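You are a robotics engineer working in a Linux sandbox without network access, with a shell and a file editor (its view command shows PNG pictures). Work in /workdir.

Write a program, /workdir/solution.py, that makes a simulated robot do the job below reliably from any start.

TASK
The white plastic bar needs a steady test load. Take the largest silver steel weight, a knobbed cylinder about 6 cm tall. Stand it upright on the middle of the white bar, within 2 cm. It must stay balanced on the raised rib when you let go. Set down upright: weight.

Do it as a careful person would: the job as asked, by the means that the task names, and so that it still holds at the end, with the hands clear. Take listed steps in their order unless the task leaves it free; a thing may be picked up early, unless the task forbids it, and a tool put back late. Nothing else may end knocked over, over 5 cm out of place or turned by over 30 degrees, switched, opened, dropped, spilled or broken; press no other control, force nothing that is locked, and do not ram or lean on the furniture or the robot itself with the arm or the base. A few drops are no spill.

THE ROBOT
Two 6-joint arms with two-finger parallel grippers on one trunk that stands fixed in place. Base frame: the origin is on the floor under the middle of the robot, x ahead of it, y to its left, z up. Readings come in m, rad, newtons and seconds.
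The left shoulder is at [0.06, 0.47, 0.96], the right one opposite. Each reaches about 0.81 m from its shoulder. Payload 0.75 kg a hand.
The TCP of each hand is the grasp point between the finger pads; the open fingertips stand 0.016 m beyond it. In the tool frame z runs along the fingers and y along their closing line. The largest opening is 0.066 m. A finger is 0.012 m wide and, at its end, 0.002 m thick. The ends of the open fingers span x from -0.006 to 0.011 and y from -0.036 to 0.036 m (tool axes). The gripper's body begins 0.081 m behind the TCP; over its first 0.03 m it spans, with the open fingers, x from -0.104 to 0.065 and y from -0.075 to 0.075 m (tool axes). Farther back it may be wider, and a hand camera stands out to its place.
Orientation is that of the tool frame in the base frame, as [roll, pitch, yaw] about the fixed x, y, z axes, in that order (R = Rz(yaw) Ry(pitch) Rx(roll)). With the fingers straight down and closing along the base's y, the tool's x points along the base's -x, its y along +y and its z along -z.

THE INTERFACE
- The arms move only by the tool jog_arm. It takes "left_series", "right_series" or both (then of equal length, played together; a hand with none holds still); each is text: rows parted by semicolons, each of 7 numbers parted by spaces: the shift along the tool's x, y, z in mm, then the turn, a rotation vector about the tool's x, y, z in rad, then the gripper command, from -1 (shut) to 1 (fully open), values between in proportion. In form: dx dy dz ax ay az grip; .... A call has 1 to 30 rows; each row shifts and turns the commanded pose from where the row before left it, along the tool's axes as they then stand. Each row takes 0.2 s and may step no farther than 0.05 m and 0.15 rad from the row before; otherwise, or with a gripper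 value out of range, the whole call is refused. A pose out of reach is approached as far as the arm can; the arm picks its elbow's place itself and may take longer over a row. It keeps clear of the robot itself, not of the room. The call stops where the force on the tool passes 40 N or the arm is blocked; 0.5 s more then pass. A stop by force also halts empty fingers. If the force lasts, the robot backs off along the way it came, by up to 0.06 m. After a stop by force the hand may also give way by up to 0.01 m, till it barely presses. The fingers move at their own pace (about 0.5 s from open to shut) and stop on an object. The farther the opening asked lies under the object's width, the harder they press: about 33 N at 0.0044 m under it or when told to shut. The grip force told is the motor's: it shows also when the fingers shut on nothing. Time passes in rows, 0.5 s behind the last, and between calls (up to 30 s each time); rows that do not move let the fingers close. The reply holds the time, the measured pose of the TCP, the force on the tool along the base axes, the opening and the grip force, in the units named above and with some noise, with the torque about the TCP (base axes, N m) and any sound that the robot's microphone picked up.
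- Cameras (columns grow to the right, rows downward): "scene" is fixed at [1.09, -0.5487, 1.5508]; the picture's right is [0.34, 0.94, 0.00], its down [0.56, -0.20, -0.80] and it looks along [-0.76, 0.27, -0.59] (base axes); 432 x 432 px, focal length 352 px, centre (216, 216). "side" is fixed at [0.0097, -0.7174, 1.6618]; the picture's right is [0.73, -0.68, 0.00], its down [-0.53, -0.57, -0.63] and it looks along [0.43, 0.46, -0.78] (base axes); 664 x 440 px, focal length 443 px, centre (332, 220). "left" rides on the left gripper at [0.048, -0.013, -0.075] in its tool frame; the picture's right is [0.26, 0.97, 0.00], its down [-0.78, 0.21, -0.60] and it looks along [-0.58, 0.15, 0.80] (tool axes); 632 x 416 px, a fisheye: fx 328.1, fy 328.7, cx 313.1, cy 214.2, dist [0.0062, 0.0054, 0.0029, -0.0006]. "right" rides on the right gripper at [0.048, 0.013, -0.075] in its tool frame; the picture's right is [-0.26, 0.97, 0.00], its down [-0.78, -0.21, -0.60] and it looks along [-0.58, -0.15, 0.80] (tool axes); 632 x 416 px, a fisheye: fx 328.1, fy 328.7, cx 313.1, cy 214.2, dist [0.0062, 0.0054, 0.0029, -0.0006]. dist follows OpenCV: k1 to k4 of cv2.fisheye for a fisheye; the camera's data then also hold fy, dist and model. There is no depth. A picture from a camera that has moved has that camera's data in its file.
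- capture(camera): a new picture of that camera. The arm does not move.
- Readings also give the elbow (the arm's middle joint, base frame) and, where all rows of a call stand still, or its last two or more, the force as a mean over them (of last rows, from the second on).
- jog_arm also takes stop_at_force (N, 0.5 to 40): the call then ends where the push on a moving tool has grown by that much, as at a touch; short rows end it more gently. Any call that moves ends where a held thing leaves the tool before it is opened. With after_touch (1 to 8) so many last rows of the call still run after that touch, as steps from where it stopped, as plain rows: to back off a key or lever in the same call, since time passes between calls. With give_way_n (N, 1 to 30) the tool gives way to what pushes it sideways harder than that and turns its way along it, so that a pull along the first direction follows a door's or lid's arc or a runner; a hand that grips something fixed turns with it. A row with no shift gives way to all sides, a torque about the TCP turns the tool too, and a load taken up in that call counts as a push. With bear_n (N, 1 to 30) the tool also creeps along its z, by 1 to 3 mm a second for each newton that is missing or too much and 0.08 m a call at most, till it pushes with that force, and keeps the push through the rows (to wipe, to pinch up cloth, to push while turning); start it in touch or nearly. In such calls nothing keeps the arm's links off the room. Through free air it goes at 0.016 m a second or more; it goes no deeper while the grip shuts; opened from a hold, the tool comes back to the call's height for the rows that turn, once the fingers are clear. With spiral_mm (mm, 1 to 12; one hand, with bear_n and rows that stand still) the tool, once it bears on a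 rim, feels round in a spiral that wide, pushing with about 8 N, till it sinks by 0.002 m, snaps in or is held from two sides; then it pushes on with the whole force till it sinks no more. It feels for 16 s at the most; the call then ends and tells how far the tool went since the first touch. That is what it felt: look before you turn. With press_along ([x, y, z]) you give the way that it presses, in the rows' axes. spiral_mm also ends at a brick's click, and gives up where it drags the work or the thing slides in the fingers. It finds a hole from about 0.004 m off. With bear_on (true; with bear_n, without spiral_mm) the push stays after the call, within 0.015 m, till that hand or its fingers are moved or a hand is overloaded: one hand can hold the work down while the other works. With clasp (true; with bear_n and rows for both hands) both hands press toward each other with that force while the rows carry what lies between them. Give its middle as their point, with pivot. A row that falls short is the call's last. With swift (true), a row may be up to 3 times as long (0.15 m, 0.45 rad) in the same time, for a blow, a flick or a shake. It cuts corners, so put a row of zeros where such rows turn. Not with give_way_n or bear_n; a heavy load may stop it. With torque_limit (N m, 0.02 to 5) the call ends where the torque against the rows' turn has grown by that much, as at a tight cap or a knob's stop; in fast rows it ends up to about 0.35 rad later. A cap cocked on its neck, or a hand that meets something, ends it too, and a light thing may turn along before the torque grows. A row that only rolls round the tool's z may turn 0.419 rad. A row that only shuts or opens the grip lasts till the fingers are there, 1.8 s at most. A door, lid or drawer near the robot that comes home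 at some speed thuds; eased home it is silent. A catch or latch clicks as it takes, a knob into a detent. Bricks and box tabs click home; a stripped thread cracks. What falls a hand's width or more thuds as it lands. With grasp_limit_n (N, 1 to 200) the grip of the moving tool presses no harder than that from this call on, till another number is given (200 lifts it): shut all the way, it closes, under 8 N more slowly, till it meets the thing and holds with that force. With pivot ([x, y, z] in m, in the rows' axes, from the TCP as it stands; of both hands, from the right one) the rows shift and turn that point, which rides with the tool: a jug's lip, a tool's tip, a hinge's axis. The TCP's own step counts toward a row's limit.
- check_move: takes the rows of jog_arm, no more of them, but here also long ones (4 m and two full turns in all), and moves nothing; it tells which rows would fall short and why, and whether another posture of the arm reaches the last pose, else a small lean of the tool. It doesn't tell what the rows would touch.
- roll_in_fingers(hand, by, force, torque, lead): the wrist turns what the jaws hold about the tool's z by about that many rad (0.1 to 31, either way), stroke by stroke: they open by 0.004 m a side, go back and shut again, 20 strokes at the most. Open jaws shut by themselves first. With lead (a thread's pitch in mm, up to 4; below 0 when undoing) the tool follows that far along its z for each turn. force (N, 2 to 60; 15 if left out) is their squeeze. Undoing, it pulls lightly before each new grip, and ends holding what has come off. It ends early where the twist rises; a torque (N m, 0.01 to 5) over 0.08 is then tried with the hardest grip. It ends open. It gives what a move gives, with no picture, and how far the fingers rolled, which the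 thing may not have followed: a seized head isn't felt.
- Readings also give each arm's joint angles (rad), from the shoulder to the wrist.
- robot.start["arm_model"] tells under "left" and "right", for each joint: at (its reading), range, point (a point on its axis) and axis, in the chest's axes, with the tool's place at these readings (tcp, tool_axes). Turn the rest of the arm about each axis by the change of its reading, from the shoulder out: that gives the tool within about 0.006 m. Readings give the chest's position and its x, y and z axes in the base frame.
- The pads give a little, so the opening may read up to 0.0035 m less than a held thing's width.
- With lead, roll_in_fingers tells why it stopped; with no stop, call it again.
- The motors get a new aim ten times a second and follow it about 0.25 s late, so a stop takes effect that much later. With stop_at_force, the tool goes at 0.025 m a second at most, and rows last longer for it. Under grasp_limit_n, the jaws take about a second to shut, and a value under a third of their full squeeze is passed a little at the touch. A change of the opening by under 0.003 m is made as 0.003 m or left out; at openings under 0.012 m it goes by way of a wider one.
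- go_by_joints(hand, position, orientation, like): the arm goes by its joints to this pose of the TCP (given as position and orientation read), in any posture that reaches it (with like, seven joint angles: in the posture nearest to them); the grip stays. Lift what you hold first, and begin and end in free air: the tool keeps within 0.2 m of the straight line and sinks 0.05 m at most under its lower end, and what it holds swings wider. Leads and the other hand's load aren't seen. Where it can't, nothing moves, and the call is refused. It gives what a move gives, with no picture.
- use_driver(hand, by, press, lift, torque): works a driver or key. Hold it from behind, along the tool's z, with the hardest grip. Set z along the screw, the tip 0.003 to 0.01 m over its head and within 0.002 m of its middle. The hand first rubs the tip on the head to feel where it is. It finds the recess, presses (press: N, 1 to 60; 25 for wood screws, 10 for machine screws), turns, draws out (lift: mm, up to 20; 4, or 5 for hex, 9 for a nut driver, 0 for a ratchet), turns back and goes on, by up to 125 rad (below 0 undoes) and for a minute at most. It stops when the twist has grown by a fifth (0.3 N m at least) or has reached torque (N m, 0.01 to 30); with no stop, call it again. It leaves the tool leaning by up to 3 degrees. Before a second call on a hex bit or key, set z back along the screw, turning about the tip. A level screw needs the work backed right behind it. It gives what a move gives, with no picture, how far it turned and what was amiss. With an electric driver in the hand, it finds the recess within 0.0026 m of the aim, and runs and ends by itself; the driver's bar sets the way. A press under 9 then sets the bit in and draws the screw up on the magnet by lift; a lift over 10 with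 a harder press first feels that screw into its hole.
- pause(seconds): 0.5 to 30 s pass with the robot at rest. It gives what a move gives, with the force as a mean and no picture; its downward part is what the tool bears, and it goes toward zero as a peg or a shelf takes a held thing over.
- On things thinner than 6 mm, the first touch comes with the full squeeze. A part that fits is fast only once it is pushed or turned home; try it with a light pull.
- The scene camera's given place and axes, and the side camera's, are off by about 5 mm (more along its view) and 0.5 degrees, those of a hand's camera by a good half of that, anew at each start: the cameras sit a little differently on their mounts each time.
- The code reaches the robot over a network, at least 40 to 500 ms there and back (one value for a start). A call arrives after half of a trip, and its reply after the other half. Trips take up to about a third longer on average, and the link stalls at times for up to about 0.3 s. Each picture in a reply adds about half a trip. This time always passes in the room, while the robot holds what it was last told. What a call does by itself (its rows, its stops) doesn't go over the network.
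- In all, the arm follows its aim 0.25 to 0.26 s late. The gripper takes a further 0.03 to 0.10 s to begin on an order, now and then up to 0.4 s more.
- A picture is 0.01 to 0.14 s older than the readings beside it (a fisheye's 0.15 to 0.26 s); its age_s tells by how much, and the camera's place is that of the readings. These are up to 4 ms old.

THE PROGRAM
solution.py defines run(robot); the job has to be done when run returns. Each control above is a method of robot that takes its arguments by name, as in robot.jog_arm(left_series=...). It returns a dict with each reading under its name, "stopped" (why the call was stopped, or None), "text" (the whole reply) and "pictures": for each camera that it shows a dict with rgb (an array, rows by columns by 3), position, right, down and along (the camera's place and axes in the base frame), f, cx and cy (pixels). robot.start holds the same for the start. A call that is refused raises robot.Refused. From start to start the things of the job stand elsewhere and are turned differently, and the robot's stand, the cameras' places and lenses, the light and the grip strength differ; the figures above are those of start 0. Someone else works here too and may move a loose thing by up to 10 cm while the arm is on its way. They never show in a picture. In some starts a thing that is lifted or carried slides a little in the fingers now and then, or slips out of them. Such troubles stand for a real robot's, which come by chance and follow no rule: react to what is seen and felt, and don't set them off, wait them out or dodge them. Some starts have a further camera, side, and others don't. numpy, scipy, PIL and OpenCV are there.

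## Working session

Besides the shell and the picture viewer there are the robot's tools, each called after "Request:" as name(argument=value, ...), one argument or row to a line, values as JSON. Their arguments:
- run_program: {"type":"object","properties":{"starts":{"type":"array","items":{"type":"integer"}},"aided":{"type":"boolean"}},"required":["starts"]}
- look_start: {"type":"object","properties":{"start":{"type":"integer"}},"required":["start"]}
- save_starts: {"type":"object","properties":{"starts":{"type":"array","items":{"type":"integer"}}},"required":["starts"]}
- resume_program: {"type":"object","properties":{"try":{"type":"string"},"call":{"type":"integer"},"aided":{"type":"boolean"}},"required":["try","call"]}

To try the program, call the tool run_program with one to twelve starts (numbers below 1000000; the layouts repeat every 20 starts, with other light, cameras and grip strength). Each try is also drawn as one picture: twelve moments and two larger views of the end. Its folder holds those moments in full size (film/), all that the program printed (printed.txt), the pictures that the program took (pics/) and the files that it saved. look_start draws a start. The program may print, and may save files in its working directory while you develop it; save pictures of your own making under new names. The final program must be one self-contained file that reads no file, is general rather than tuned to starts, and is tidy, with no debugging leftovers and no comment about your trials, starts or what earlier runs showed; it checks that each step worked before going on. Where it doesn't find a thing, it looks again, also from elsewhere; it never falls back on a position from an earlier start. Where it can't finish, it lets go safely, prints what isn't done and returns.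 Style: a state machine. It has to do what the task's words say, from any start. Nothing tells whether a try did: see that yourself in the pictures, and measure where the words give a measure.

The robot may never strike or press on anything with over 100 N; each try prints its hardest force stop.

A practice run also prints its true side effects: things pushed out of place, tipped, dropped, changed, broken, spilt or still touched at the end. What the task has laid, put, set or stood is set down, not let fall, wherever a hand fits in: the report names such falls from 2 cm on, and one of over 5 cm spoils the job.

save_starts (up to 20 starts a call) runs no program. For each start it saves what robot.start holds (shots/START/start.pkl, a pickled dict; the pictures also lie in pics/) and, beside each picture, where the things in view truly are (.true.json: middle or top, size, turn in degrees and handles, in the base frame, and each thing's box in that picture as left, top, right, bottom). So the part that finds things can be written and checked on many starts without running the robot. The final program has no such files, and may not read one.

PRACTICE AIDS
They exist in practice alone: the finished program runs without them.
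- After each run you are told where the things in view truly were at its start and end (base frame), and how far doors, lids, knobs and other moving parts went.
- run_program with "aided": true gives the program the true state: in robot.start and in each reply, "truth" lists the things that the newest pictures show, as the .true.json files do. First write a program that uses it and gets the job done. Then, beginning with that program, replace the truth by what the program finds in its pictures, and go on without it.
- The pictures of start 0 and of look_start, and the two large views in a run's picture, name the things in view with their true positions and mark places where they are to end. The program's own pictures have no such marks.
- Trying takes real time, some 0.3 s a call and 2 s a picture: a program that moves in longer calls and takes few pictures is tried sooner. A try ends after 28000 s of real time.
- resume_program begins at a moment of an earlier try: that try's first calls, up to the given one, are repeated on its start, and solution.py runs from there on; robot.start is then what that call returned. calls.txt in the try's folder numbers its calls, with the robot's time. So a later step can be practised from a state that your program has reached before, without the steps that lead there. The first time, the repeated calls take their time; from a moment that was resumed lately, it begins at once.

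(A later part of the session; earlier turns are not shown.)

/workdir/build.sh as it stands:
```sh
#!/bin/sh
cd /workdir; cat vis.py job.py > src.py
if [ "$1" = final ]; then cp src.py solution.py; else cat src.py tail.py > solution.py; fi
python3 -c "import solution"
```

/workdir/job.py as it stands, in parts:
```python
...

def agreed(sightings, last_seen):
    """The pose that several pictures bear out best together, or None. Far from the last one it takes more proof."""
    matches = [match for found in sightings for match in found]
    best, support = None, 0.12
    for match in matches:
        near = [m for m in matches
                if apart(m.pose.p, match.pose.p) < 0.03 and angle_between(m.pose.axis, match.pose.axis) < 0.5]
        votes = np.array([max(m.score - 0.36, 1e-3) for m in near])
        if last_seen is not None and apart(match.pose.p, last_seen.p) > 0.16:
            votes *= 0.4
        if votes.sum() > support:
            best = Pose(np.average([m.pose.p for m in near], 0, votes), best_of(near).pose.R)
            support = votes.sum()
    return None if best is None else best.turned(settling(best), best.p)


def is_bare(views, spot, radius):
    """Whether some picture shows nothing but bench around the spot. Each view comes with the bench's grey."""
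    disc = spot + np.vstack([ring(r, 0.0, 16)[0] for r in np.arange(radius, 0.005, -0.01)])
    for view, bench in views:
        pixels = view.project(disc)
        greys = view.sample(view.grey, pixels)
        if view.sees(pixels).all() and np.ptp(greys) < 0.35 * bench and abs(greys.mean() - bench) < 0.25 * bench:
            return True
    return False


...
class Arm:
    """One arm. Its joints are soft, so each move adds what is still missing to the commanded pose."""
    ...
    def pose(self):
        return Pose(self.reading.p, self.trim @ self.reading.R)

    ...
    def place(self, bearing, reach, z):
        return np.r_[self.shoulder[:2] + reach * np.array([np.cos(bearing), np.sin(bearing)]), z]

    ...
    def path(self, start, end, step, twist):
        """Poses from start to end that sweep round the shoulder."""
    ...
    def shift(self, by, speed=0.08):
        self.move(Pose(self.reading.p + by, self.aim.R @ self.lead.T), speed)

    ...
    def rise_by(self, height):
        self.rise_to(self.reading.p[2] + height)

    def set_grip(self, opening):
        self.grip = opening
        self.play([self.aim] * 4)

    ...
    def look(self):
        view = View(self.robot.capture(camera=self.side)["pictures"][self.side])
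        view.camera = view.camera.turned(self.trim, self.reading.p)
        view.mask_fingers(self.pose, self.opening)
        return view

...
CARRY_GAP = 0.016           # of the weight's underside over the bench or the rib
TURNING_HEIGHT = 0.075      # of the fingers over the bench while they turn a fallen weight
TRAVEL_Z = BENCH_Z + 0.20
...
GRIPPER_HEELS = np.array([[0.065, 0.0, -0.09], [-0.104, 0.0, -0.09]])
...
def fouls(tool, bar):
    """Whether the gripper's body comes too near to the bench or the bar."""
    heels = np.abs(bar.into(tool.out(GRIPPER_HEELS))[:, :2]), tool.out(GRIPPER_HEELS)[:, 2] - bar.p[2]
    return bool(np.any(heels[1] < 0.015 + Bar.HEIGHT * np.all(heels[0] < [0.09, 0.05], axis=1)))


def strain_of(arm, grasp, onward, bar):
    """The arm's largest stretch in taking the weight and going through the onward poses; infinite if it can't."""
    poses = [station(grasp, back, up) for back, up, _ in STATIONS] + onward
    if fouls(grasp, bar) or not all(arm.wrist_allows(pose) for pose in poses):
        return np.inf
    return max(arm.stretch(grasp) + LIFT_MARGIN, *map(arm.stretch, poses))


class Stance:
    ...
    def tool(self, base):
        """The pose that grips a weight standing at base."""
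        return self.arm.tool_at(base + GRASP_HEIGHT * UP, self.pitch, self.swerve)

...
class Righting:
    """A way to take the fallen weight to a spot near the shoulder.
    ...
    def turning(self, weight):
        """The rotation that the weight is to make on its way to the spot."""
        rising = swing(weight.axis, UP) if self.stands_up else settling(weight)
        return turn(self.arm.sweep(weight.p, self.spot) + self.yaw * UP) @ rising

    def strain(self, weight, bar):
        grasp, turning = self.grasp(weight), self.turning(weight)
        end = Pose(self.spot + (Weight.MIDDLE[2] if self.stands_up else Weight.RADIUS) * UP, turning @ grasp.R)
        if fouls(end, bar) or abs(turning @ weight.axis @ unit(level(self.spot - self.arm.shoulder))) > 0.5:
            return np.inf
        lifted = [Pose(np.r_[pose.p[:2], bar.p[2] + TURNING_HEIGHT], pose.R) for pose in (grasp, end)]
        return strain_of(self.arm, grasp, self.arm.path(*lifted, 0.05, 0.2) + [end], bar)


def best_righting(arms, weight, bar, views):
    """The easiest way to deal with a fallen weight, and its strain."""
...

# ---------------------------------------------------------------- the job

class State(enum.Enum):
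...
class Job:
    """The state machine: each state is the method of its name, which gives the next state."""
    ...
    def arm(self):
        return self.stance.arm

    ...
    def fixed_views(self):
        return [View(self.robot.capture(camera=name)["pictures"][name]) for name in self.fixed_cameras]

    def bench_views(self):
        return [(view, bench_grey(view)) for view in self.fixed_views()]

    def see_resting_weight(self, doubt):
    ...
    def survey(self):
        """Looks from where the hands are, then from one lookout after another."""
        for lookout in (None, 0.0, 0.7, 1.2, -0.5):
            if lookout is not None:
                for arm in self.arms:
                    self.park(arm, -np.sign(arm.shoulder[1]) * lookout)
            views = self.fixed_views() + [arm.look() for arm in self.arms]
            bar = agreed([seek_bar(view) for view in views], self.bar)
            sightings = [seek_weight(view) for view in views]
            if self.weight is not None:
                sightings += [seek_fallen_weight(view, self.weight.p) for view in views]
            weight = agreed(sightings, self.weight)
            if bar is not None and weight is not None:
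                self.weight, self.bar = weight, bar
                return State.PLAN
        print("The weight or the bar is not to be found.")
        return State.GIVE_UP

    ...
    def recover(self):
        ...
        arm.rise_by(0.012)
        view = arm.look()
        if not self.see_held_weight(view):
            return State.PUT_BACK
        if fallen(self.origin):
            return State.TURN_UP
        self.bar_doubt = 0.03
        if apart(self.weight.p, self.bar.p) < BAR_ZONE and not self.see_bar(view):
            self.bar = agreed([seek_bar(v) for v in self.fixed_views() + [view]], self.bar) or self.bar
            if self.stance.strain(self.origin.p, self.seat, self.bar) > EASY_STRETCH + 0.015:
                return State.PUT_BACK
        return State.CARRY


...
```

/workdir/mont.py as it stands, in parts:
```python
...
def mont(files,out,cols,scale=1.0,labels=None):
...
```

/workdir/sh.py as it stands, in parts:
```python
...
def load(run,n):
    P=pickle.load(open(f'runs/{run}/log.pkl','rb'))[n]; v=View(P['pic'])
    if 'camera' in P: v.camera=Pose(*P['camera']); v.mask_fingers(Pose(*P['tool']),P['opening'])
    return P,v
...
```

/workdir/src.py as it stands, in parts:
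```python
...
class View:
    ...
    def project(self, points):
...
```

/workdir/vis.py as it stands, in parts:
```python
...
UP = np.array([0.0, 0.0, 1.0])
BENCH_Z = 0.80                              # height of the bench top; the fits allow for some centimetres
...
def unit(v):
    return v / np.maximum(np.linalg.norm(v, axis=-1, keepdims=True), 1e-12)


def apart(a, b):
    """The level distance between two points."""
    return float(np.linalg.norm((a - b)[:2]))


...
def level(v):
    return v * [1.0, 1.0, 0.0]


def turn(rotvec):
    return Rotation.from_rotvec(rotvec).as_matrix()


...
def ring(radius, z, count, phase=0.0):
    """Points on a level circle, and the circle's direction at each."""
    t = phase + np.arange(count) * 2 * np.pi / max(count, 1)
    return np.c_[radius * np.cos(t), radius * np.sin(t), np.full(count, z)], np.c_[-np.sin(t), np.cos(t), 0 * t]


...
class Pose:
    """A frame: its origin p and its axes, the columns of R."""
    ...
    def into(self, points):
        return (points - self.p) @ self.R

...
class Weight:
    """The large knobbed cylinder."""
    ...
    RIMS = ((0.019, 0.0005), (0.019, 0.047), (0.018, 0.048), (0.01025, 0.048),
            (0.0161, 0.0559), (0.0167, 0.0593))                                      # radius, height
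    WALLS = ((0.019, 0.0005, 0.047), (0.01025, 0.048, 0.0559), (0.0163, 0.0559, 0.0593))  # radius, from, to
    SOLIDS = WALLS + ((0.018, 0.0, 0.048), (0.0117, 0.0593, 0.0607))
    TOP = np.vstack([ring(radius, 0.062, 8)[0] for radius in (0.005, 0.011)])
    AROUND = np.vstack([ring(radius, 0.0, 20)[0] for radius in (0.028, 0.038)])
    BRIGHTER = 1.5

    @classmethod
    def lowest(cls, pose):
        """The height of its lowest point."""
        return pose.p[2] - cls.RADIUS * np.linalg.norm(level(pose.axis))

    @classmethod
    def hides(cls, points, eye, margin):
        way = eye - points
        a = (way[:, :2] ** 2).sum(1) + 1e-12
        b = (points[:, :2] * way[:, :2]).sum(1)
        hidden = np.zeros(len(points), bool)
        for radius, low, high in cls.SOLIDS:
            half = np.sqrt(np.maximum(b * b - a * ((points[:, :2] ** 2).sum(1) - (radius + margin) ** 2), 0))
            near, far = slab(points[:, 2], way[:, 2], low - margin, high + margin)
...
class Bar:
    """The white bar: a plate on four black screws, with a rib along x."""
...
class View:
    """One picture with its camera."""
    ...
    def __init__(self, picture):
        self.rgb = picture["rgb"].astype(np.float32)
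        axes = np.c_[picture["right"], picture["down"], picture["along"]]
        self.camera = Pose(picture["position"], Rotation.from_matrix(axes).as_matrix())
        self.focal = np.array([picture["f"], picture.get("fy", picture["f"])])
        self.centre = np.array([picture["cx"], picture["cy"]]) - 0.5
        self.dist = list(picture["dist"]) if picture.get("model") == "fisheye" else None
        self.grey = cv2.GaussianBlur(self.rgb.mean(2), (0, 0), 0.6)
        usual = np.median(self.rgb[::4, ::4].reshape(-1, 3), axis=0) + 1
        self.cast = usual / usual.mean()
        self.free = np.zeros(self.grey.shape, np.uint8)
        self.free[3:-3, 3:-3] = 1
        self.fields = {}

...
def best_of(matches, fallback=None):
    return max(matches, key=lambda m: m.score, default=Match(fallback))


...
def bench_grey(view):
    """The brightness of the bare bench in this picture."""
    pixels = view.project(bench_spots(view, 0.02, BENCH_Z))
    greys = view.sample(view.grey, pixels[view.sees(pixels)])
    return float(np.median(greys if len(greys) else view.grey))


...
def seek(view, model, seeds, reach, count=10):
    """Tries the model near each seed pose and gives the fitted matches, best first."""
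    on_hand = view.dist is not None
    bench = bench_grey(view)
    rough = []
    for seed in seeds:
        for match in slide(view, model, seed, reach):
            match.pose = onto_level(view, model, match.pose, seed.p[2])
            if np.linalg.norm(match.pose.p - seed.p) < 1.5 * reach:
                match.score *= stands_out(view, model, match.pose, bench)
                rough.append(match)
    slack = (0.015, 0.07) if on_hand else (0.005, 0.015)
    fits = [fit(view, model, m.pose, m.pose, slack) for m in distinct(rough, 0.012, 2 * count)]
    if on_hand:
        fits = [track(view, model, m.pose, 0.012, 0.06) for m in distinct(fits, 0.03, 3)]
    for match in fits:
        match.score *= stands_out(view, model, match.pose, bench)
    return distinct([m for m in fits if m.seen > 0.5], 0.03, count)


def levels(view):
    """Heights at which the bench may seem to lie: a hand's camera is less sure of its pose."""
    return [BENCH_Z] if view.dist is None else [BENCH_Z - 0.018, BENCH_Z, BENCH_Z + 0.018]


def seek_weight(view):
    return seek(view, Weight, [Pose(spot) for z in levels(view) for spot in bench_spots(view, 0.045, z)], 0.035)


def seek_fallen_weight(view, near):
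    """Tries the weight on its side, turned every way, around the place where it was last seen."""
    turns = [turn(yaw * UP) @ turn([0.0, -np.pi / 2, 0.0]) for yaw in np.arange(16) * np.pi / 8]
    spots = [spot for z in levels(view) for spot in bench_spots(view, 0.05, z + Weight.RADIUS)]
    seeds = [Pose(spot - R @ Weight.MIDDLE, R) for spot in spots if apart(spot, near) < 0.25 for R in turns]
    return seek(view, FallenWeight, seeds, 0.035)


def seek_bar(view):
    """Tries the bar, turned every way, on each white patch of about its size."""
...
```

```bash
cd /workdir && export OMP_NUM_THREADS=1; python3 - <<'E'
j=open('job.py').read()
def rep(a,b):
    global j
    assert j.count(a)==1,a
    j=j.replace(a,b)
rep('''            sightings = [seek_weight(view) for view in views]
            if self.weight is not None:
                sightings += [seek_fallen_weight(view, self.weight.p) for view in views]
            weight = agreed(sightings, self.weight)
            if bar is not None and weight is not None:
''','''            if bar is None:
                continue
            matches = [match for view in views for match in seek_weight(view)]
            if self.weight is not None and best_of(matches).score < 0.55:
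                matches += [match for view in views for match in seek_fallen_weight(view, self.weight.p)]
            weight = agreed([m for m in matches if not Bar.covers(bar, m.pose.out(Weight.MIDDLE), 0.005)], self.weight)
            if weight is not None:
''')
rep("bar = agreed([seek_bar(view) for view in views], self.bar)","bar = agreed([match for view in views for match in seek_bar(view)], self.bar)")
rep("agreed([seek_bar(v) for v in self.fixed_views() + [view]], self.bar)","agreed([m for v in self.fixed_views() + [view] for m in seek_bar(v)], self.bar)")
rep('''def agreed(sightings, last_seen):
    """The pose that several pictures bear out best together, or None. Far from the last one it takes more proof."""
    matches = [match for found in sightings for match in found]
''','''def agreed(matches, last_seen):
    """The pose that several pictures bear out best together, or None. Far from the last one it takes more proof."""
''')
rep('''    heels = np.abs(bar.into(tool.out(GRIPPER_HEELS))[:, :2]), tool.out(GRIPPER_HEELS)[:, 2] - bar.p[2]
    return bool(np.any(heels[1] < 0.015 + Bar.HEIGHT * np.all(heels[0] < [0.09, 0.05], axis=1)))
''','''    return any(heel[2] < bar.p[2] + 0.015 + Bar.HEIGHT * Bar.covers(bar, heel, 0.025)
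               for heel in tool.out(GRIPPER_HEELS))
''')
open('job.py','w').write(j)
v=open('vis.py').read()
a='''    @classmethod
    def hides(cls, points, eye, margin):
        hidden = np.zeros(len(points), bool)
        for low, high in cls.SOLIDS:'''
assert v.count(a)==1
v=v.replace(a,'''    @classmethod
    def covers(cls, pose, point, margin):
        """Whether the point is over or under the plate."""
        return bool(np.all(np.abs(pose.into(point)[:2]) < cls.SOLIDS[0, 1, :2] + margin))

'''+a)
open('vis.py','w').write(v)
E
./build.sh; cat > p2.py <<'E'
from src import *
import pickle,sys,time
class R: pass
for n,b in ((11,(.55,.13)),(3,(.45,.08))):
    r=R(); r.start=pickle.load(open(f'shots/{n}/start.pkl','rb')); arms=[Arm(r,'left'),Arm(r,'right')]
    views=[(v,bench_grey(v)) for v in (View(p) for k,p in r.start['pictures'].items() if k in('scene','side'))]
    bar=Pose([*b,.8],turn(np.pi/2*UP)); print(n,len(views))
    for d in ((-.02,-.2),(.03,-.13),(-.1,-.12),(-.08,0),(.07,0),(-.05,-.3)):
        out=[];t=time.time()
        for yaw in range(0,360,45):
            Rm=turn(np.radians(yaw)*UP)@turn([0,-np.pi/2,0]); w=Pose(bar.p+[*d,.019]-Rm@Weight.MIDDLE,Rm)
            s,st=best_righting(arms,w,bar,views)
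            out.append('-' if s is None else '%s%+.0f/%.0f:%.2f(%.2f,%.2f)'%(s.arm.side[0],np.degrees(s.lean),np.degrees(s.yaw),st,*s.spot[:2]))
        print(d,' '.join(out),'%.1fs'%((time.time()-t)/8))
E
python3 p2.py
```

```text
11 2
(-0.02, -0.2) r+50/-30:0.52(0.41,-0.23) r+50/-60:0.50(0.41,-0.23) r+50/0:0.54(0.41,-0.23) l-50/60:0.60(0.42,0.36) r-50/-30:0.52(0.41,-0.23) r-50/60:0.50(0.41,-0.23) r-50/30:0.54(0.41,-0.23) l+50/0:0.60(0.42,0.36) 0.1s
(0.03, -0.13) - r+50/-30:0.58(0.41,-0.23) - - - r-50/60:0.58(0.41,-0.23) - - 0.1s
(-0.1, -0.12) l+50/0:0.52(0.42,0.36) r+50/-90:0.50(0.41,-0.23) r+50/30:0.52(0.41,-0.23) l-40/60:0.51(0.42,0.36) l-50/30:0.52(0.42,0.36) r-50/-60:0.50(0.41,-0.23) l+50/0:0.51(0.42,0.36) l+50/-30:0.49(0.42,0.36) 0.2s
(-0.08, 0) l+50/0:0.49(0.42,0.36) l+40/0:0.54(0.42,0.36) l-50/-30:0.48(0.42,0.36) l-30/-60:0.46(0.42,0.36) l-50/30:0.46(0.42,0.36) l+40/0:0.56(0.42,0.36) l+40/0:0.50(0.42,0.36) l+50/30:0.49(0.42,0.36) 0.2s
(0.07, 0) l+40/30:0.56(0.48,0.38) - l-50/0:0.60(0.48,0.38) l-40/-60:0.56(0.48,0.38) l-40/30:0.56(0.48,0.38) - l+50/0:0.60(0.48,0.38) l+40/-60:0.56(0.48,0.38) 0.1s
(-0.05, -0.3) r+40/-60:0.47(0.41,-0.23) r+50/60:0.49(0.41,-0.23) r+50/30:0.49(0.41,-0.23) r-20/0:0.52(0.41,-0.23) r-50/-30:0.45(0.41,-0.23) r-50/60:0.41(0.41,-0.23) r-50/30:0.49(0.41,-0.23) r+40/0:0.52(0.44,-0.26) 0.2s
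3 2
(-0.02, -0.2) r+50/0:0.49(0.43,-0.55) r+50/-30:0.49(0.43,-0.55) r+50/0:0.49(0.43,-0.55) r+40/0:0.53(0.43,-0.55) r-50/-30:0.44(0.43,-0.55) r-30/60:0.45(0.41,-0.14) r-50/30:0.45(0.43,-0.55) r+40/0:0.52(0.43,-0.55) 0.3s
(0.03, -0.13) r+50/0:0.51(0.43,-0.55) r+50/-30:0.49(0.43,-0.55) r+50/0:0.51(0.43,-0.55) r+0/0:0.59(0.43,-0.55) r-50/-30:0.51(0.43,-0.55) r-40/60:0.50(0.43,-0.55) r-50/30:0.51(0.43,-0.55) r+0/0:0.59(0.43,-0.55) 0.2s
(-0.1, -0.12) r+40/0:0.49(0.43,-0.55) r+50/-30:0.49(0.43,-0.55) r+50/0:0.50(0.43,-0.55) r+40/0:0.51(0.43,-0.55) r-50/-30:0.48(0.43,-0.55) r-50/-60:0.40(0.43,-0.55) l+40/-120:0.49(0.35,-0.07) r-20/0:0.51(0.43,-0.55) 0.3s
(-0.08, 0) l+40/60:0.49(0.40,0.08) r+50/0:0.52(0.43,-0.55) r+50/0:0.52(0.43,-0.55) l-30/60:0.45(0.35,0.10) l-50/30:0.49(0.34,0.08) l+40/-30:0.50(0.35,0.06) l+40/-90:0.46(0.37,0.05) l+50/-120:0.47(0.39,0.06) 0.2s
(0.07, 0) l+40/90:0.53(0.55,0.08) l+10/0:0.59(0.54,0.10) l-30/-30:0.55(0.52,0.11) l-30/-60:0.53(0.50,0.10) l-40/30:0.53(0.49,0.08) l-10/0:0.59(0.50,0.06) l+50/-90:0.54(0.52,0.05) l+30/-60:0.57(0.54,0.06) 0.1s
(-0.05, -0.3) r+40/-60:0.46(0.43,-0.22) r+40/90:0.49(0.42,-0.20) r+40/30:0.49(0.40,-0.19) r+40/0:0.47(0.38,-0.20) r-50/-30:0.37(0.37,-0.22) r-30/60:0.38(0.38,-0.24) r-50/30:0.43(0.40,-0.25) r+40/0:0.49(0.42,-0.24) 0.3s
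```

```bash
cd /workdir && export OMP_NUM_THREADS=1; python3 - <<'E'
j=open('job.py').read()
def rep(a,b):
    global j
    assert j.count(a)==1,a
    j=j.replace(a,b)
old=j[j.index('    def strain(self, weight, bar):'):j.index('# ---------------------------------------------------------------- the job')]
rep(old,'''    def tools(self, weight):
        """The poses in which the weight is taken and, if the spot is chosen, in which it is left."""
        grasp = self.grasp(weight)
        if self.spot is None:
            return [grasp]
        height = Weight.MIDDLE[2] if self.stands_up else Weight.RADIUS + 0.004
        return [grasp, Pose(self.spot + height * UP, self.turning(weight) @ grasp.R)]

    def strain(self, weight, bar):
        grasp, *onward = self.tools(weight)
        if onward:
            lengthwise = abs(self.turning(weight) @ weight.axis @ unit(level(self.spot - self.arm.shoulder)))
            if lengthwise > 0.5 or fouls(onward[0], bar):
                return np.inf
            lifted = [Pose(np.r_[pose.p[:2], bar.p[2] + TURNING_HEIGHT], pose.R) for pose in (grasp, onward[0])]
            onward += self.arm.path(*lifted, 0.05, 0.2)
        return strain_of(self.arm, grasp, onward, bar)

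    def cost(self, weight, bar, views):
        """Low for an easy reach, a short way and bare bench under the low parts of the gripper."""
        tools = self.tools(weight)
        heels = [heel for tool in tools for heel in tool.out(GRIPPER_HEELS) if heel[2] < bar.p[2] + 0.08]
        unsure = sum(not is_bare(views, np.r_[heel[:2], bar.p[2]], 0.05) for heel in heels)
        return (max(self.strain(weight, bar), 0.51) + 0.025 * unsure + 0.04 * (not self.stands_up)
                + 0.03 * abs(self.roll) + 0.005 * abs(self.yaw) + 0.05 * apart(tools[0].p, tools[-1].p))


def best_righting(arms, weight, bar, views):
    """The easiest way to deal with a fallen weight, and its strain."""
    grasps = [Righting(*choice) for choice in itertools.product(
        arms, np.radians(range(-50, 51, 10)), (0.0, -0.2, 0.2), (1, -1))]
    ways = []
    for first in sorted(grasps, key=lambda way: way.cost(weight, bar, views))[:6]:
        spots = [first.arm.place(bearing, reach, bar.p[2])
                 for reach in (0.33, 0.38, 0.43) for bearing in np.arange(-1.2, 1.3, 0.15)]
        spots = [spot for spot in spots if apart(spot, bar.p) > 0.18 and is_bare(views, spot, 0.06)]
        ways += [Righting(first.arm, first.lean, first.roll, first.flip, spot, yaw)
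                 for spot in sorted(spots, key=lambda spot: apart(spot, weight.p))[:8]
                 for yaw in np.radians(range(-120, 121, 30))]
    best = min(ways, key=lambda way: way.cost(weight, bar, views), default=None)
    return best, np.inf if best is None else best.strain(weight, bar)


''')
rep("TURNING_HEIGHT = 0.075      #","TURNING_HEIGHT = 0.085      #")
rep('''    def bench_views(self):
        return [(view, bench_grey(view)) for view in self.fixed_views()]
''','''    def all_views(self):
        return self.fixed_views() + [arm.look() for arm in self.arms]

    def bench_views(self):
        return [(view, bench_grey(view)) for view in self.all_views()]
''')
rep("views = self.fixed_views() + [arm.look() for arm in self.arms]\n            bar","views = self.all_views()\n            bar")
open('job.py','w').write(j)
E
./build.sh; sed -i "s/for k,p in r.start\['pictures'\].items() if k in('scene','side'))/for k,p in r.start['pictures'].items())/" p2.py; python3 p2.py
```

```text
11 4
(-0.02, -0.2) r+50/-30:0.52(0.37,-0.18) r+50/-60:0.50(0.37,-0.18) r+50/0:0.54(0.37,-0.18) r-10/0:0.61(0.37,-0.18) r-50/-30:0.52(0.45,-0.28) r-50/60:0.50(0.37,-0.18) r-50/30:0.54(0.37,-0.18) l+50/-30:0.60(0.37,0.18) 0.8s
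(0.03, -0.13) r+50/0:0.61(0.37,-0.18) r+50/-30:0.58(0.37,-0.18) r+50/0:0.62(0.37,-0.18) l-30/-60:0.63(0.37,0.18) r-50/-30:0.61(0.45,-0.28) r-50/60:0.58(0.37,-0.18) r-50/30:0.62(0.37,-0.18) l+30/-60:0.63(0.37,0.18) 0.7s
(-0.1, -0.12) l+50/60:0.52(0.37,0.18) r+50/-90:0.50(0.37,-0.18) r+50/30:0.52(0.41,-0.23) l-40/-90:0.51(0.37,0.18) l-40/60:0.53(0.37,0.18) r-50/-90:0.50(0.41,-0.23) l+50/-30:0.51(0.42,0.36) l+40/120:0.51(0.37,0.18) 0.7s
(-0.08, 0) l+40/30:0.51(0.37,0.18) l+40/0:0.54(0.37,0.18) l-40/-30:0.46(0.37,0.18) l-30/-60:0.46(0.37,0.18) l-20/30:0.51(0.37,0.18) l-10/0:0.52(0.37,0.18) l+40/-30:0.49(0.42,0.36) l+50/120:0.41(0.37,0.18) 0.6s
(0.07, 0) l+40/60:0.56(0.37,0.18) l+40/30:0.64(0.37,0.18) l-20/0:0.62(0.37,0.18) l-40/-60:0.56(0.37,0.18) l-40/30:0.56(0.49,0.41) l-20/0:0.64(0.37,0.18) l+50/0:0.60(0.42,0.36) l+40/-60:0.56(0.37,0.18) 0.7s
(-0.05, -0.3) r+50/-30:0.51(0.41,-0.23) r+40/60:0.51(0.41,-0.23) r+40/30:0.50(0.41,-0.23) r-20/0:0.52(0.41,-0.23) r-20/-30:0.51(0.41,-0.23) r-50/60:0.41(0.41,-0.23) r-50/30:0.49(0.41,-0.23) r+40/0:0.52(0.41,-0.23) 0.8s
3 4
(-0.02, -0.2) r+40/0:0.51(0.34,-0.21) r+50/-30:0.49(0.34,-0.21) r+40/0:0.50(0.34,-0.21) r-20/0:0.51(0.34,-0.21) r-20/-30:0.49(0.34,-0.21) r-20/60:0.47(0.34,-0.21) r-40/30:0.46(0.34,-0.21) r+40/0:0.52(0.30,-0.24) 0.7s
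(0.03, -0.13) r+50/0:0.51(0.30,-0.24) r+50/-30:0.49(0.34,-0.21) r+50/0:0.51(0.34,-0.21) r+40/-30:0.61(0.34,-0.21) r-50/-60:0.51(0.34,-0.21) r-40/60:0.50(0.34,-0.21) r-50/30:0.51(0.34,-0.21) l+40/90:0.58(0.30,0.25) 0.8s
(-0.1, -0.12) r+40/0:0.49(0.34,-0.21) r+50/30:0.51(0.30,-0.17) r+50/0:0.50(0.30,-0.17) r+40/-30:0.51(0.34,-0.21) r-20/-30:0.48(0.30,-0.17) r-20/-60:0.48(0.30,-0.17) l+50/0:0.49(0.30,0.25) l+50/-60:0.47(0.30,0.25) 0.9s
(-0.08, 0) l+40/60:0.46(0.30,0.25) r+50/30:0.52(0.30,-0.17) r+50/0:0.52(0.30,-0.17) l-20/60:0.46(0.30,0.25) l-20/30:0.49(0.30,0.25) l+40/0:0.50(0.33,0.28) l+50/0:0.45(0.30,0.25) l+50/-30:0.45(0.30,0.25) 0.8s
(0.07, 0) l+40/60:0.52(0.30,0.25) l+40/0:0.61(0.30,0.25) l-40/-30:0.53(0.30,0.25) l-40/-60:0.51(0.30,0.25) l-40/30:0.52(0.36,0.33) l-10/0:0.59(0.30,0.25) l+50/0:0.53(0.30,0.25) l+40/-60:0.51(0.30,0.25) 0.7s
(-0.05, -0.3) r+50/0:0.45(0.30,-0.24) r+50/-30:0.45(0.30,-0.24) r+40/0:0.49(0.34,-0.21) r+40/0:0.51(0.36,-0.33) r-20/-30:0.40(0.34,-0.21) r-20/60:0.39(0.34,-0.21) r-20/30:0.42(0.34,-0.21) r+40/0:0.45(0.34,-0.21) 0.7s
```

```bash
cd /workdir && export OMP_NUM_THREADS=1; cat > p3.py <<'E'
from src import *; from dev import *
import pickle,sys
ims=[]
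for n in (11,3):
    s=pickle.load(open(f'shots/{n}/start.pkl','rb'))
    V={k:View(p) for k,p in s['pictures'].items()}
    show=V['scene']; im=cv2.resize((255*(show.rgb[...,::-1]/255)**.7).astype(np.uint8),None,fx=1.5,fy=1.5)
    for i,(k,v) in enumerate(V.items()):
        g=bench_grey(v)
        for x in np.arange(.15,.7,.03):
            for y in np.arange(-.6,.6,.04):
                p=np.array([x,y,.8])
                if is_bare([(v,g)],p,0.06): cv2.circle(im,tuple(np.round(show.project(p)*1.5+[(i%2)*3,(i//2)*3]).astype(int)),1,[(0,0,255),(0,255,0),(255,128,0),(0,255,255)][i],-1)
    print(list(V)); ims.append(im)
mont(ims,'v/a.png',2,1,['11','3'])
E
python3 p3.py
```

```text
['scene', 'right', 'left', 'side']
['scene', 'right', 'left', 'side']
```

View /workdir/v/a.png

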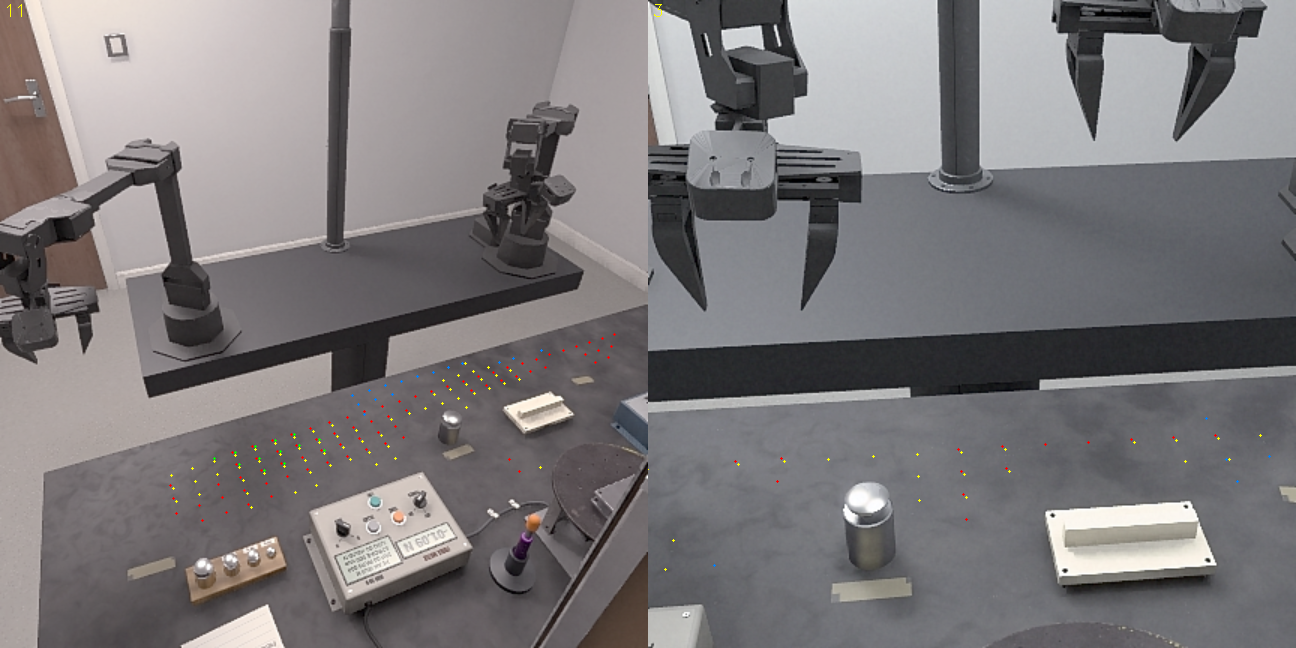

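```bash
cd /workdir && export OMP_NUM_THREADS=1; python3 - <<'E'
j=open('job.py').read()
def rep(a,b):
    global j
    assert j.count(a)==1,a
    j=j.replace(a,b)
rep('''    disc = spot + np.vstack([ring(r, 0.0, 16)[0] for r in np.arange(radius, 0.005, -0.01)])
    for view, bench in views:
        pixels = view.project(disc)
''','''    disc = np.vstack([ring(r, 0.0, 16)[0] for r in np.linspace(0.15, 1.0, 6)])
    for view, bench in views:
        pixels = view.project(spot + disc * (radius + 0.025 * view.on_hand))
''')
open('job.py','w').write(j)
v=open('vis.py').read()
def rep(a,b):
    global v
    assert v.count(a)==1,a
    v=v.replace(a,b)
rep('''        self.grey = cv2.Gauss''','''        self.on_hand = self.dist is not None    # only the hands carry fisheyes; their poses are less sure
        self.grey = cv2.Gauss''')
rep('''    on_hand = view.dist is not None
''','')
rep("(0.015, 0.07) if on_hand else","(0.015, 0.07) if view.on_hand else")
rep("    if on_hand:\n","    if view.on_hand:\n")
rep('''    """Heights at which the bench may seem to lie: a hand's camera is less sure of its pose."""
    return [BENCH_Z] if view.dist is None else [BENCH_Z - 0.018, BENCH_Z, BENCH_Z + 0.018]''','''    """Heights at which the bench may seem to lie in this picture."""
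    return [BENCH_Z - 0.018, BENCH_Z, BENCH_Z + 0.018] if view.on_hand else [BENCH_Z]''')
open('vis.py','w').write(v)
E
cat > knock.py <<'E'

# ==== practice only: knock the weight over instead of the first grasp
_grasp=Job.grasp
def _knock(j):
    if _S.get('knocked'): return _grasp(j)
    _S['knocked']=1
    rng=np.random.default_rng(int(j.robot.start['pictures']['scene']['rgb'].sum())); th=rng.uniform(0,2*np.pi)
    a=j.arm; d=np.array([np.cos(th),np.sin(th),0]); w=j.weight.p; tip=0.014*a.pose.axis
    print('knock toward %.0f'%np.degrees(th))
    a.rise_by(0.06); a.set_grip(0.0)
    a.shift(level(w-0.045*d-tip-a.pose.p)); a.shift(w-0.045*d-tip+0.05*UP-a.pose.p); a.shift(w-0.045*d-tip+0.05*UP-a.pose.p)
    a.shift(0.07*d,0.1); a.rise_by(0.05)
    return State.RECOVER
Job.grasp=_knock
E
cat > build.sh <<'E'
#!/bin/sh
cd /workdir; cat vis.py job.py > src.py
if [ "$1" = final ]; then cp src.py solution.py; elif [ -n "$1" ]; then cat src.py tail.py $1.py > solution.py; else cat src.py tail.py > solution.py; fi
python3 -c "import solution"
E
./build.sh knock
```

```text
(no output)
```

Request:
run_program(
  starts=[1,7,5],
  aided=true,
)

```text
start 1: the program ran to its end; ended at 188 s after 127 calls; force stops 0; side effects: white bar was pushed out of place; picture: runs/014_start1/film.png
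truly, at the start (base frame, m): 500 g test weight middle [0.43, -0.12, 0.831], turned -90.0 degrees; white bar middle [0.45, 0.08, 0.818], turned -90.0 degrees; plus jog button middle [0.542, 0.273, 0.856], slid to -0.0 (shut 0.0, open 0.004); stop knob middle [0.593, 0.249, 0.879], slid to 0.0 (shut 0.0, open 0.008); minus jog button middle [0.542, 0.313, 0.856], slid to -0.0 (shut 0.0, open 0.004); meter switch middle [0.563, -0.267, 0.857], turned to 60.0 degrees (shut 0.0, open 60.0); sweep button middle [0.542, 0.357, 0.856], slid to -0.0 (shut 0.0, open 0.004); log button middle [0.537, -0.335, 0.852], slid to -0.0 (shut 0.0, open 0.004); tare button middle [0.575, -0.313, 0.852], slid to -0.0 (shut 0.0, open 0.004); angle dial middle [0.631, 0.307, 0.861], turned to 120.0 degrees (shut -120.0, open 120.0); home button middle [0.542, 0.397, 0.856], slid to -0.0 (shut 0.0, open 0.004); turntable middle [0.704, 0.0, 0.909], turned to 90.0 degrees (shut 0.0, open 90.0); clear button middle [0.575, -0.357, 0.852], slid to -0.0 (shut 0.0, open 0.004); speed dial middle [0.589, 0.373, 0.861], turned to 40.0 degrees (shut -40.0, open 40.0); rubber tip middle [0.695, -0.175, 0.937], turned -90.0 degrees; force plate middle [0.722, 0.0, 0.937], slid to -0.0 (shut 0.0, open 0.0)
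truly, at the end (base frame, m): 500 g test weight middle [0.491, 0.051, 0.868], turned -89.0 degrees; white bar middle [0.49, 0.052, 0.818], turned -142.0 degrees; go button middle [0.542, 0.437, 0.856], slid to -0.0 (shut 0.0, open 0.004); home button middle [0.542, 0.397, 0.856], slid to -0.0 (shut 0.0, open 0.004); unit dial middle [0.563, -0.403, 0.857], turned to -40.0 degrees (shut -40.0, open 40.0); log button middle [0.537, -0.335, 0.852], slid to -0.0 (shut 0.0, open 0.004); sweep button middle [0.542, 0.357, 0.856], slid to -0.0 (shut 0.0, open 0.004); 20 g test weight middle [0.54, -0.513, 0.819], turned -90.0 degrees; 50 g test weight middle [0.54, -0.541, 0.822], turned -90.0 degrees; clear button middle [0.575, -0.357, 0.852], slid to -0.0 (shut 0.0, open 0.004); 100 g test weight middle [0.54, -0.575, 0.826], turned -90.0 degrees; minus jog button middle [0.542, 0.313, 0.856], slid to -0.0 (shut 0.0, open 0.004); speed dial middle [0.589, 0.373, 0.861], turned to 40.0 degrees (shut -40.0, open 40.0); weight block middle [0.54, -0.569, 0.808], turned -90.0 degrees; 200 g test weight middle [0.54, -0.615, 0.831], turned -90.0 degrees; tare button middle [0.575, -0.313, 0.852], slid to -0.0 (shut 0.0, open 0.004)
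truly, parts that move: plus jog button slides from 0 (shut) to 4 (open) mm: -0 at the start, -0 to -0 on the way, -0 at the end; stop knob slides from 0 (shut) to 8 (open) mm: 0 at the start, 0 to 0 on the way, 0 at the end; minus jog button slides from 0 (shut) to 4 (open) mm: -0 at the start, -0 to -0 on the way, -0 at the end; meter switch turns from 0 (shut) to 60 (open) degrees: 60 at the start, 60 to 60 on the way, 60 at the end; sweep button slides from 0 (shut) to 4 (open) mm: -0 at the start, -0 to -0 on the way, -0 at the end; log button slides from 0 (shut) to 4 (open) mm: -0 at the start, -0 to -0 on the way, -0 at the end; tare button slides from 0 (shut) to 4 (open) mm: -0 at the start, -0 to -0 on the way, -0 at the end; angle dial turns from -120 (shut) to 120 (open) degrees: 120 at the start, 120 to 120 on the way, 120 at the end
knock toward 122
The weight stands on the middle of the rib.
survey plan(r50/12) approach recover survey plan(l50/12) approach recover survey plan(l35/0) approach grasp carry align recover carry align lower release check

start 7: the program ran to its end; ended at 163 s after 98 calls; force stops 0; side effects: none; picture: runs/014_start7/film.png
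truly, at the start (base frame, m): 500 g test weight middle [0.48, -0.07, 0.831], turned -90.0 degrees; white bar middle [0.5, 0.13, 0.818], turned -90.0 degrees; meter switch middle [0.613, -0.217, 0.857], turned to 60.0 degrees (shut 0.0, open 60.0); log button middle [0.587, -0.285, 0.852], slid to -0.0 (shut 0.0, open 0.004); tare button middle [0.625, -0.263, 0.852], slid to -0.0 (shut 0.0, open 0.004); plus jog button middle [0.592, 0.323, 0.856], slid to -0.0 (shut 0.0, open 0.004); clear button middle [0.625, -0.307, 0.852], slid to -0.0 (shut 0.0, open 0.004); minus jog button middle [0.592, 0.363, 0.856], slid to -0.0 (shut 0.0, open 0.004); stop knob middle [0.643, 0.299, 0.879], slid to 0.0 (shut 0.0, open 0.008); unit dial middle [0.613, -0.353, 0.857], turned to -40.0 degrees (shut -40.0, open 40.0); rubber tip middle [0.745, -0.125, 0.937], turned -90.0 degrees
truly, at the end (base frame, m): 500 g test weight middle [0.502, 0.13, 0.868], turned -122.0 degrees; white bar middle [0.5, 0.13, 0.818], turned -90.0 degrees; 50 g test weight middle [0.59, -0.491, 0.822], turned -90.0 degrees; 100 g test weight middle [0.59, -0.525, 0.826], turned -90.0 degrees; 20 g test weight middle [0.59, -0.463, 0.819], turned -90.0 degrees; plus jog button middle [0.592, 0.323, 0.856], slid to -0.0 (shut 0.0, open 0.004); 200 g test weight middle [0.59, -0.565, 0.831], turned -90.0 degrees; unit dial middle [0.613, -0.353, 0.857], turned to -40.0 degrees (shut -40.0, open 40.0); weight block middle [0.59, -0.519, 0.808], turned -90.0 degrees; log button middle [0.587, -0.285, 0.852], slid to -0.0 (shut 0.0, open 0.004); stop knob middle [0.643, 0.299, 0.879], slid to 0.0 (shut 0.0, open 0.008); clear button middle [0.625, -0.307, 0.852], slid to -0.0 (shut 0.0, open 0.004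); angle dial middle [0.681, 0.357, 0.861], turned to 120.0 degrees (shut -120.0, open 120.0); tare button middle [0.625, -0.263, 0.852], slid to -0.0 (shut 0.0, open 0.004); meter switch middle [0.613, -0.217, 0.857], turned to 60.0 degrees (shut 0.0, open 60.0); test log card middle [0.695, -0.55, 0.8], turned -86.0 degrees
truly, parts that move: meter switch turns from 0 (shut) to 60 (open) degrees: 60 at the start, 60 to 60 on the way, 60 at the end; log button slides from 0 (shut) to 4 (open) mm: -0 at the start, -0 to -0 on the way, -0 at the end; tare button slides from 0 (shut) to 4 (open) mm: -0 at the start, -0 to -0 on the way, -0 at the end; plus jog button slides from 0 (shut) to 4 (open) mm: -0 at the start, -0 to -0 on the way, -0 at the end; clear button slides from 0 (shut) to 4 (open) mm: -0 at the start, -0 to -0 on the way, -0 at the end; minus jog button slides from 0 (shut) to 4 (open) mm: -0 at the start, -0 to -0 on the way, -0 at the end; stop knob slides from 0 (shut) to 8 (open) mm: 0 at the start, 0 to 0 on the way, 0 at the end; unit dial turns from -40 (shut) to 40 (open) degrees: -40 at the start, -40 to -40 on the way, -40 at the end
knock toward 163
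The weight stands on the middle of the rib.
survey plan(r50/-12 relay) approach recover survey plan(l50/-12) approach grasp carry align lower release check

start 5: the program ran to its end; ended at 149 s after 91 calls; force stops 0; side effects: none; picture: runs/014_start5/film.png
truly, at the start (base frame, m): 500 g test weight middle [0.43, -0.17, 0.831], turned -90.0 degrees; white bar middle [0.45, 0.03, 0.818], turned -90.0 degrees; meter switch middle [0.563, -0.317, 0.857], turned to 60.0 degrees (shut 0.0, open 60.0); log button middle [0.537, -0.385, 0.852], slid to -0.0 (shut 0.0, open 0.004); tare button middle [0.575, -0.363, 0.852], slid to -0.0 (shut 0.0, open 0.004); clear button middle [0.575, -0.407, 0.852], slid to -0.0 (shut 0.0, open 0.004); unit dial middle [0.563, -0.453, 0.857], turned to -40.0 degrees (shut -40.0, open 40.0); rubber tip middle [0.695, -0.225, 0.937], turned -90.0 degrees; plus jog button middle [0.542, 0.223, 0.856], slid to -0.0 (shut 0.0, open 0.004); minus jog button middle [0.542, 0.263, 0.856], slid to -0.0 (shut 0.0, open 0.004); stop knob middle [0.593, 0.199, 0.879], slid to 0.0 (shut 0.0, open 0.008); touch probe middle [0.695, -0.225, 0.872], turned -90.0 degrees; sweep button middle [0.542, 0.307, 0.856], slid to -0.0 (shut 0.0, open 0.004); home button middle [0.542, 0.347, 0.856], slid to -0.0 (shut 0.0, open 0.004); probe stand middle [0.695, -0.225, 0.827], turned -90.0 degrees; 20 g test weight middle [0.54, -0.563, 0.819], turned -90.0 degrees
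truly, at the end (base frame, m): 500 g test weight middle [0.449, 0.03, 0.868], turned -112.0 degrees; white bar middle [0.45, 0.03, 0.818], turned -90.0 degrees; go button middle [0.542, 0.387, 0.856], slid to -0.0 (shut 0.0, open 0.004); log button middle [0.537, -0.385, 0.852], slid to -0.0 (shut 0.0, open 0.004); unit dial middle [0.563, -0.453, 0.857], turned to -40.0 degrees (shut -40.0, open 40.0); clear button middle [0.575, -0.407, 0.852], slid to -0.0 (shut 0.0, open 0.004); drive switch middle [0.589, 0.383, 0.861], turned to 60.0 degrees (shut 0.0, open 60.0); thin bar middle [0.55, 0.535, 0.818], turned -87.0 degrees; tare button middle [0.575, -0.363, 0.852], slid to -0.0 (shut 0.0, open 0.004); 20 g test weight middle [0.54, -0.563, 0.819], turned -90.0 degrees; meter switch middle [0.563, -0.317, 0.857], turned to 60.0 degrees (shut 0.0, open 60.0); 50 g test weight middle [0.54, -0.591, 0.822], turned -90.0 degrees; minus jog button middle [0.542, 0.263, 0.856], slid to -0.0 (shut 0.0, open 0.004); 100 g test weight middle [0.54, -0.625, 0.826], turned -90.0 degrees; weight block middle [0.54, -0.619, 0.808], turned -90.0 degrees; 200 g test weight middle [0.54, -0.665, 0.831], turned -90.0 degrees
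truly, parts that move: meter switch turns from 0 (shut) to 60 (open) degrees: 60 at the start, 60 to 60 on the way, 60 at the end; log button slides from 0 (shut) to 4 (open) mm: -0 at the start, -0 to -0 on the way, -0 at the end; tare button slides from 0 (shut) to 4 (open) mm: -0 at the start, -0 to -0 on the way, -0 at the end; clear button slides from 0 (shut) to 4 (open) mm: -0 at the start, -0 to -0 on the way, -0 at the end; unit dial turns from -40 (shut) to 40 (open) degrees: -40 at the start, -40 to -40 on the way, -40 at the end; plus jog button slides from 0 (shut) to 4 (open) mm: -0 at the start, -0 to -0 on the way, -0 at the end; minus jog button slides from 0 (shut) to 4 (open) mm: -0 at the start, -0 to -0 on the way, -0 at the end; stop knob slides from 0 (shut) to 8 (open) mm: 0 at the start, 0 to 0 on the way, 0 at the end
knock toward 129
The weight stands on the middle of the rib.
survey plan(r50/-12) approach recover survey plan(r50/-12) approach grasp carry align lower release check
```

```bash
cd /workdir && grep -o 'pic [0-9]* .* bar .*' runs/014_start1/out.txt | sed -E 's/TRUE w (.*) tilt.*w-seat.*bar/\1/' | awk '{k=$(NF-3)$(NF-2)$(NF-1)$NF; if(k!=p)print; p=k}'; python3 lg.py 014_start1 | grep -v seek | grep -v '^[0-9]*  |' | sed -n '26,56p' | cut -c1-170
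```

```text
pic 0 scene call 1 [ 0.43  -0.12   0.831] [0.45  0.08  0.818] -90.0
pic 18 scene call 54 [0.41  0.03  0.831] [0.448 0.102 0.818] -103.0
pic 26 left call 69 [0.41  0.029 0.831] [0.453 0.099 0.818] -105.0
pic 27 left call 71 [0.41  0.028 0.831] [0.457 0.096 0.818] -106.0
pic 28 left call 73 [0.41  0.028 0.831] [0.459 0.095 0.818] -107.0
pic 30 left call 77 [0.41  0.026 0.831] [0.466 0.091 0.818] -107.0
pic 31 left call 79 [0.409 0.023 0.831] [0.472 0.084 0.818] -108.0
pic 34 left call 85 [0.41  0.023 0.831] [0.49  0.052 0.818] -142.0
47 l [0.407,-0.023,0.891] miss[0,-0,0] lead[2,0,-4] rot[0,0,0] F[-6,12,3] | p14c33 T[0,-113,-37]0° W.66~1
48 l [0.422,-0.032,0.865] miss[1,2,-0] lead[1,-2,-4] rot[0,-0,0] F[-8,11,7] | p15c35 T[0,-113,-37]0° W.66~0
49 l [0.431,-0.043,0.848] miss[1,-1,1] lead[-0,-1,-5] rot[0,-0,1] F[-8,11,6] | p16c37 T[0,-113,-37]0° W.58~1
50 l [0.438,-0.049,0.835] miss[-0,-0,-0] lead[-0,-1,-5] rot[1,0,0] F[-8,11,7] | p17c39 T[0,-113,-37]0° W.62~1
51 STATE approach -> State.GRASP
52 l [0.436,-0.046,0.873] miss[-2,2,-26] lead[2,-3,21] rot[2,1,0] F[0,1,-7]
53 l [0.436,-0.047,0.898] miss[1,-0,-1] lead[1,-3,22] rot[2,1,0] F[1,1,-9]
54 grip 0.0 -> 0.0 25.8
55 l [0.456,-0.08,0.923] miss[1,-1,24] lead[-0,-2,-3] rot[-0,-0,1] F[-9,18,0]
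56 l [0.457,-0.083,0.866] miss[3,-3,6] lead[-3,2,-10] rot[-0,-0,1] F[2,-2,4]
57 l [0.456,-0.082,0.866] miss[2,-3,6] lead[-5,5,-16] rot[-1,-1,0] F[9,-16,6]
58 l [0.418,-0.024,0.865] miss[-1,-1,-1] lead[-4,6,-15] rot[-1,-1,0] F[9,-14,3]
59 l [0.413,-0.016,0.885] miss[-6,8,-33] lead[2,-2,18] rot[2,1,0] F[1,1,-8]
60 l [0.413,-0.016,0.918] miss[0,0,-0] lead[2,-2,19] rot[2,1,0] F[1,1,-8]
61 l [0.412,-0.016,0.942] miss[-0,0,-0] lead[2,-2,19] rot[2,1,0] F[0,2,-9]
62 grip 0.066 -> 0.066 0.1
63 l [0.413,-0.017,0.967] miss[0,-0,-1] lead[1,-1,18] rot[2,1,0] F[1,0,-8]
64 l [0.372,0.019,1.006] miss[4,-3,10] lead[-2,2,8] rot[1,1,1] F[9,-13,-2]
65 l [0.234,0.23,1.084] miss[-3,2,4] lead[0,-1,4] rot[0,-0,0] F[1,-3,-6]
66 STATE recover -> State.SURVEY
79 STATE survey -> State.PLAN
80 STATE plan -> State.APPROACH left pitch 35 swerve 0 stop None
81 grip 0.066 -> 0.066 0.0
82 l [0.366,0.092,1.008] miss[-2,1,8] lead[2,-2,-6] rot[-0,-0,-0] F[-3,2,4]
83 l [0.369,0.088,0.906] miss[2,-3,2] lead[0,1,-8] rot[-0,-0,-0] F[1,-2,6] | p22c61 T[-38,-72,-37]0° W.75~12
84 l [0.381,0.048,0.883] miss[0,3,-4] lead[0,-2,-4] rot[0,0,-2] F[-7,12,1] | p23c63 T[-38,-72,-37]0° W.70~2
85 l [0.382,0.045,0.887] miss[-0,1,-2] lead[0,-3,-2] rot[0,0,-0] F[-7,11,-1] | p24c65 T[-38,-72,-37]0° W.70~0
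86 l [0.392,0.032,0.865] miss[1,-0,1] lead[-0,-2,-4] rot[0,-0,0] F[-6,11,4] | p25c67 T[-38,-72,-37]0° W.65~0
87 l [0.398,0.024,0.853] miss[1,-2,7] lead[-1,-1,-11] rot[-0,-1,0] F[-8,12,10] | p26c69 T[-43,-70,-37]0° W.66~1
88 l [0.4,0.021,0.852] miss[2,-3,6] lead[-3,3,-17] rot[-1,-1,0] F[-2,3,12] | p27c71 T[-47,-68,-37]0° W.65~1
89 l [0.4,0.021,0.852] miss[3,-3,6] lead[-6,6,-23] rot[-1,-2,-0] F[4,-3,15] | p28c73 T[-49,-67,-37]0° W.66~1
```

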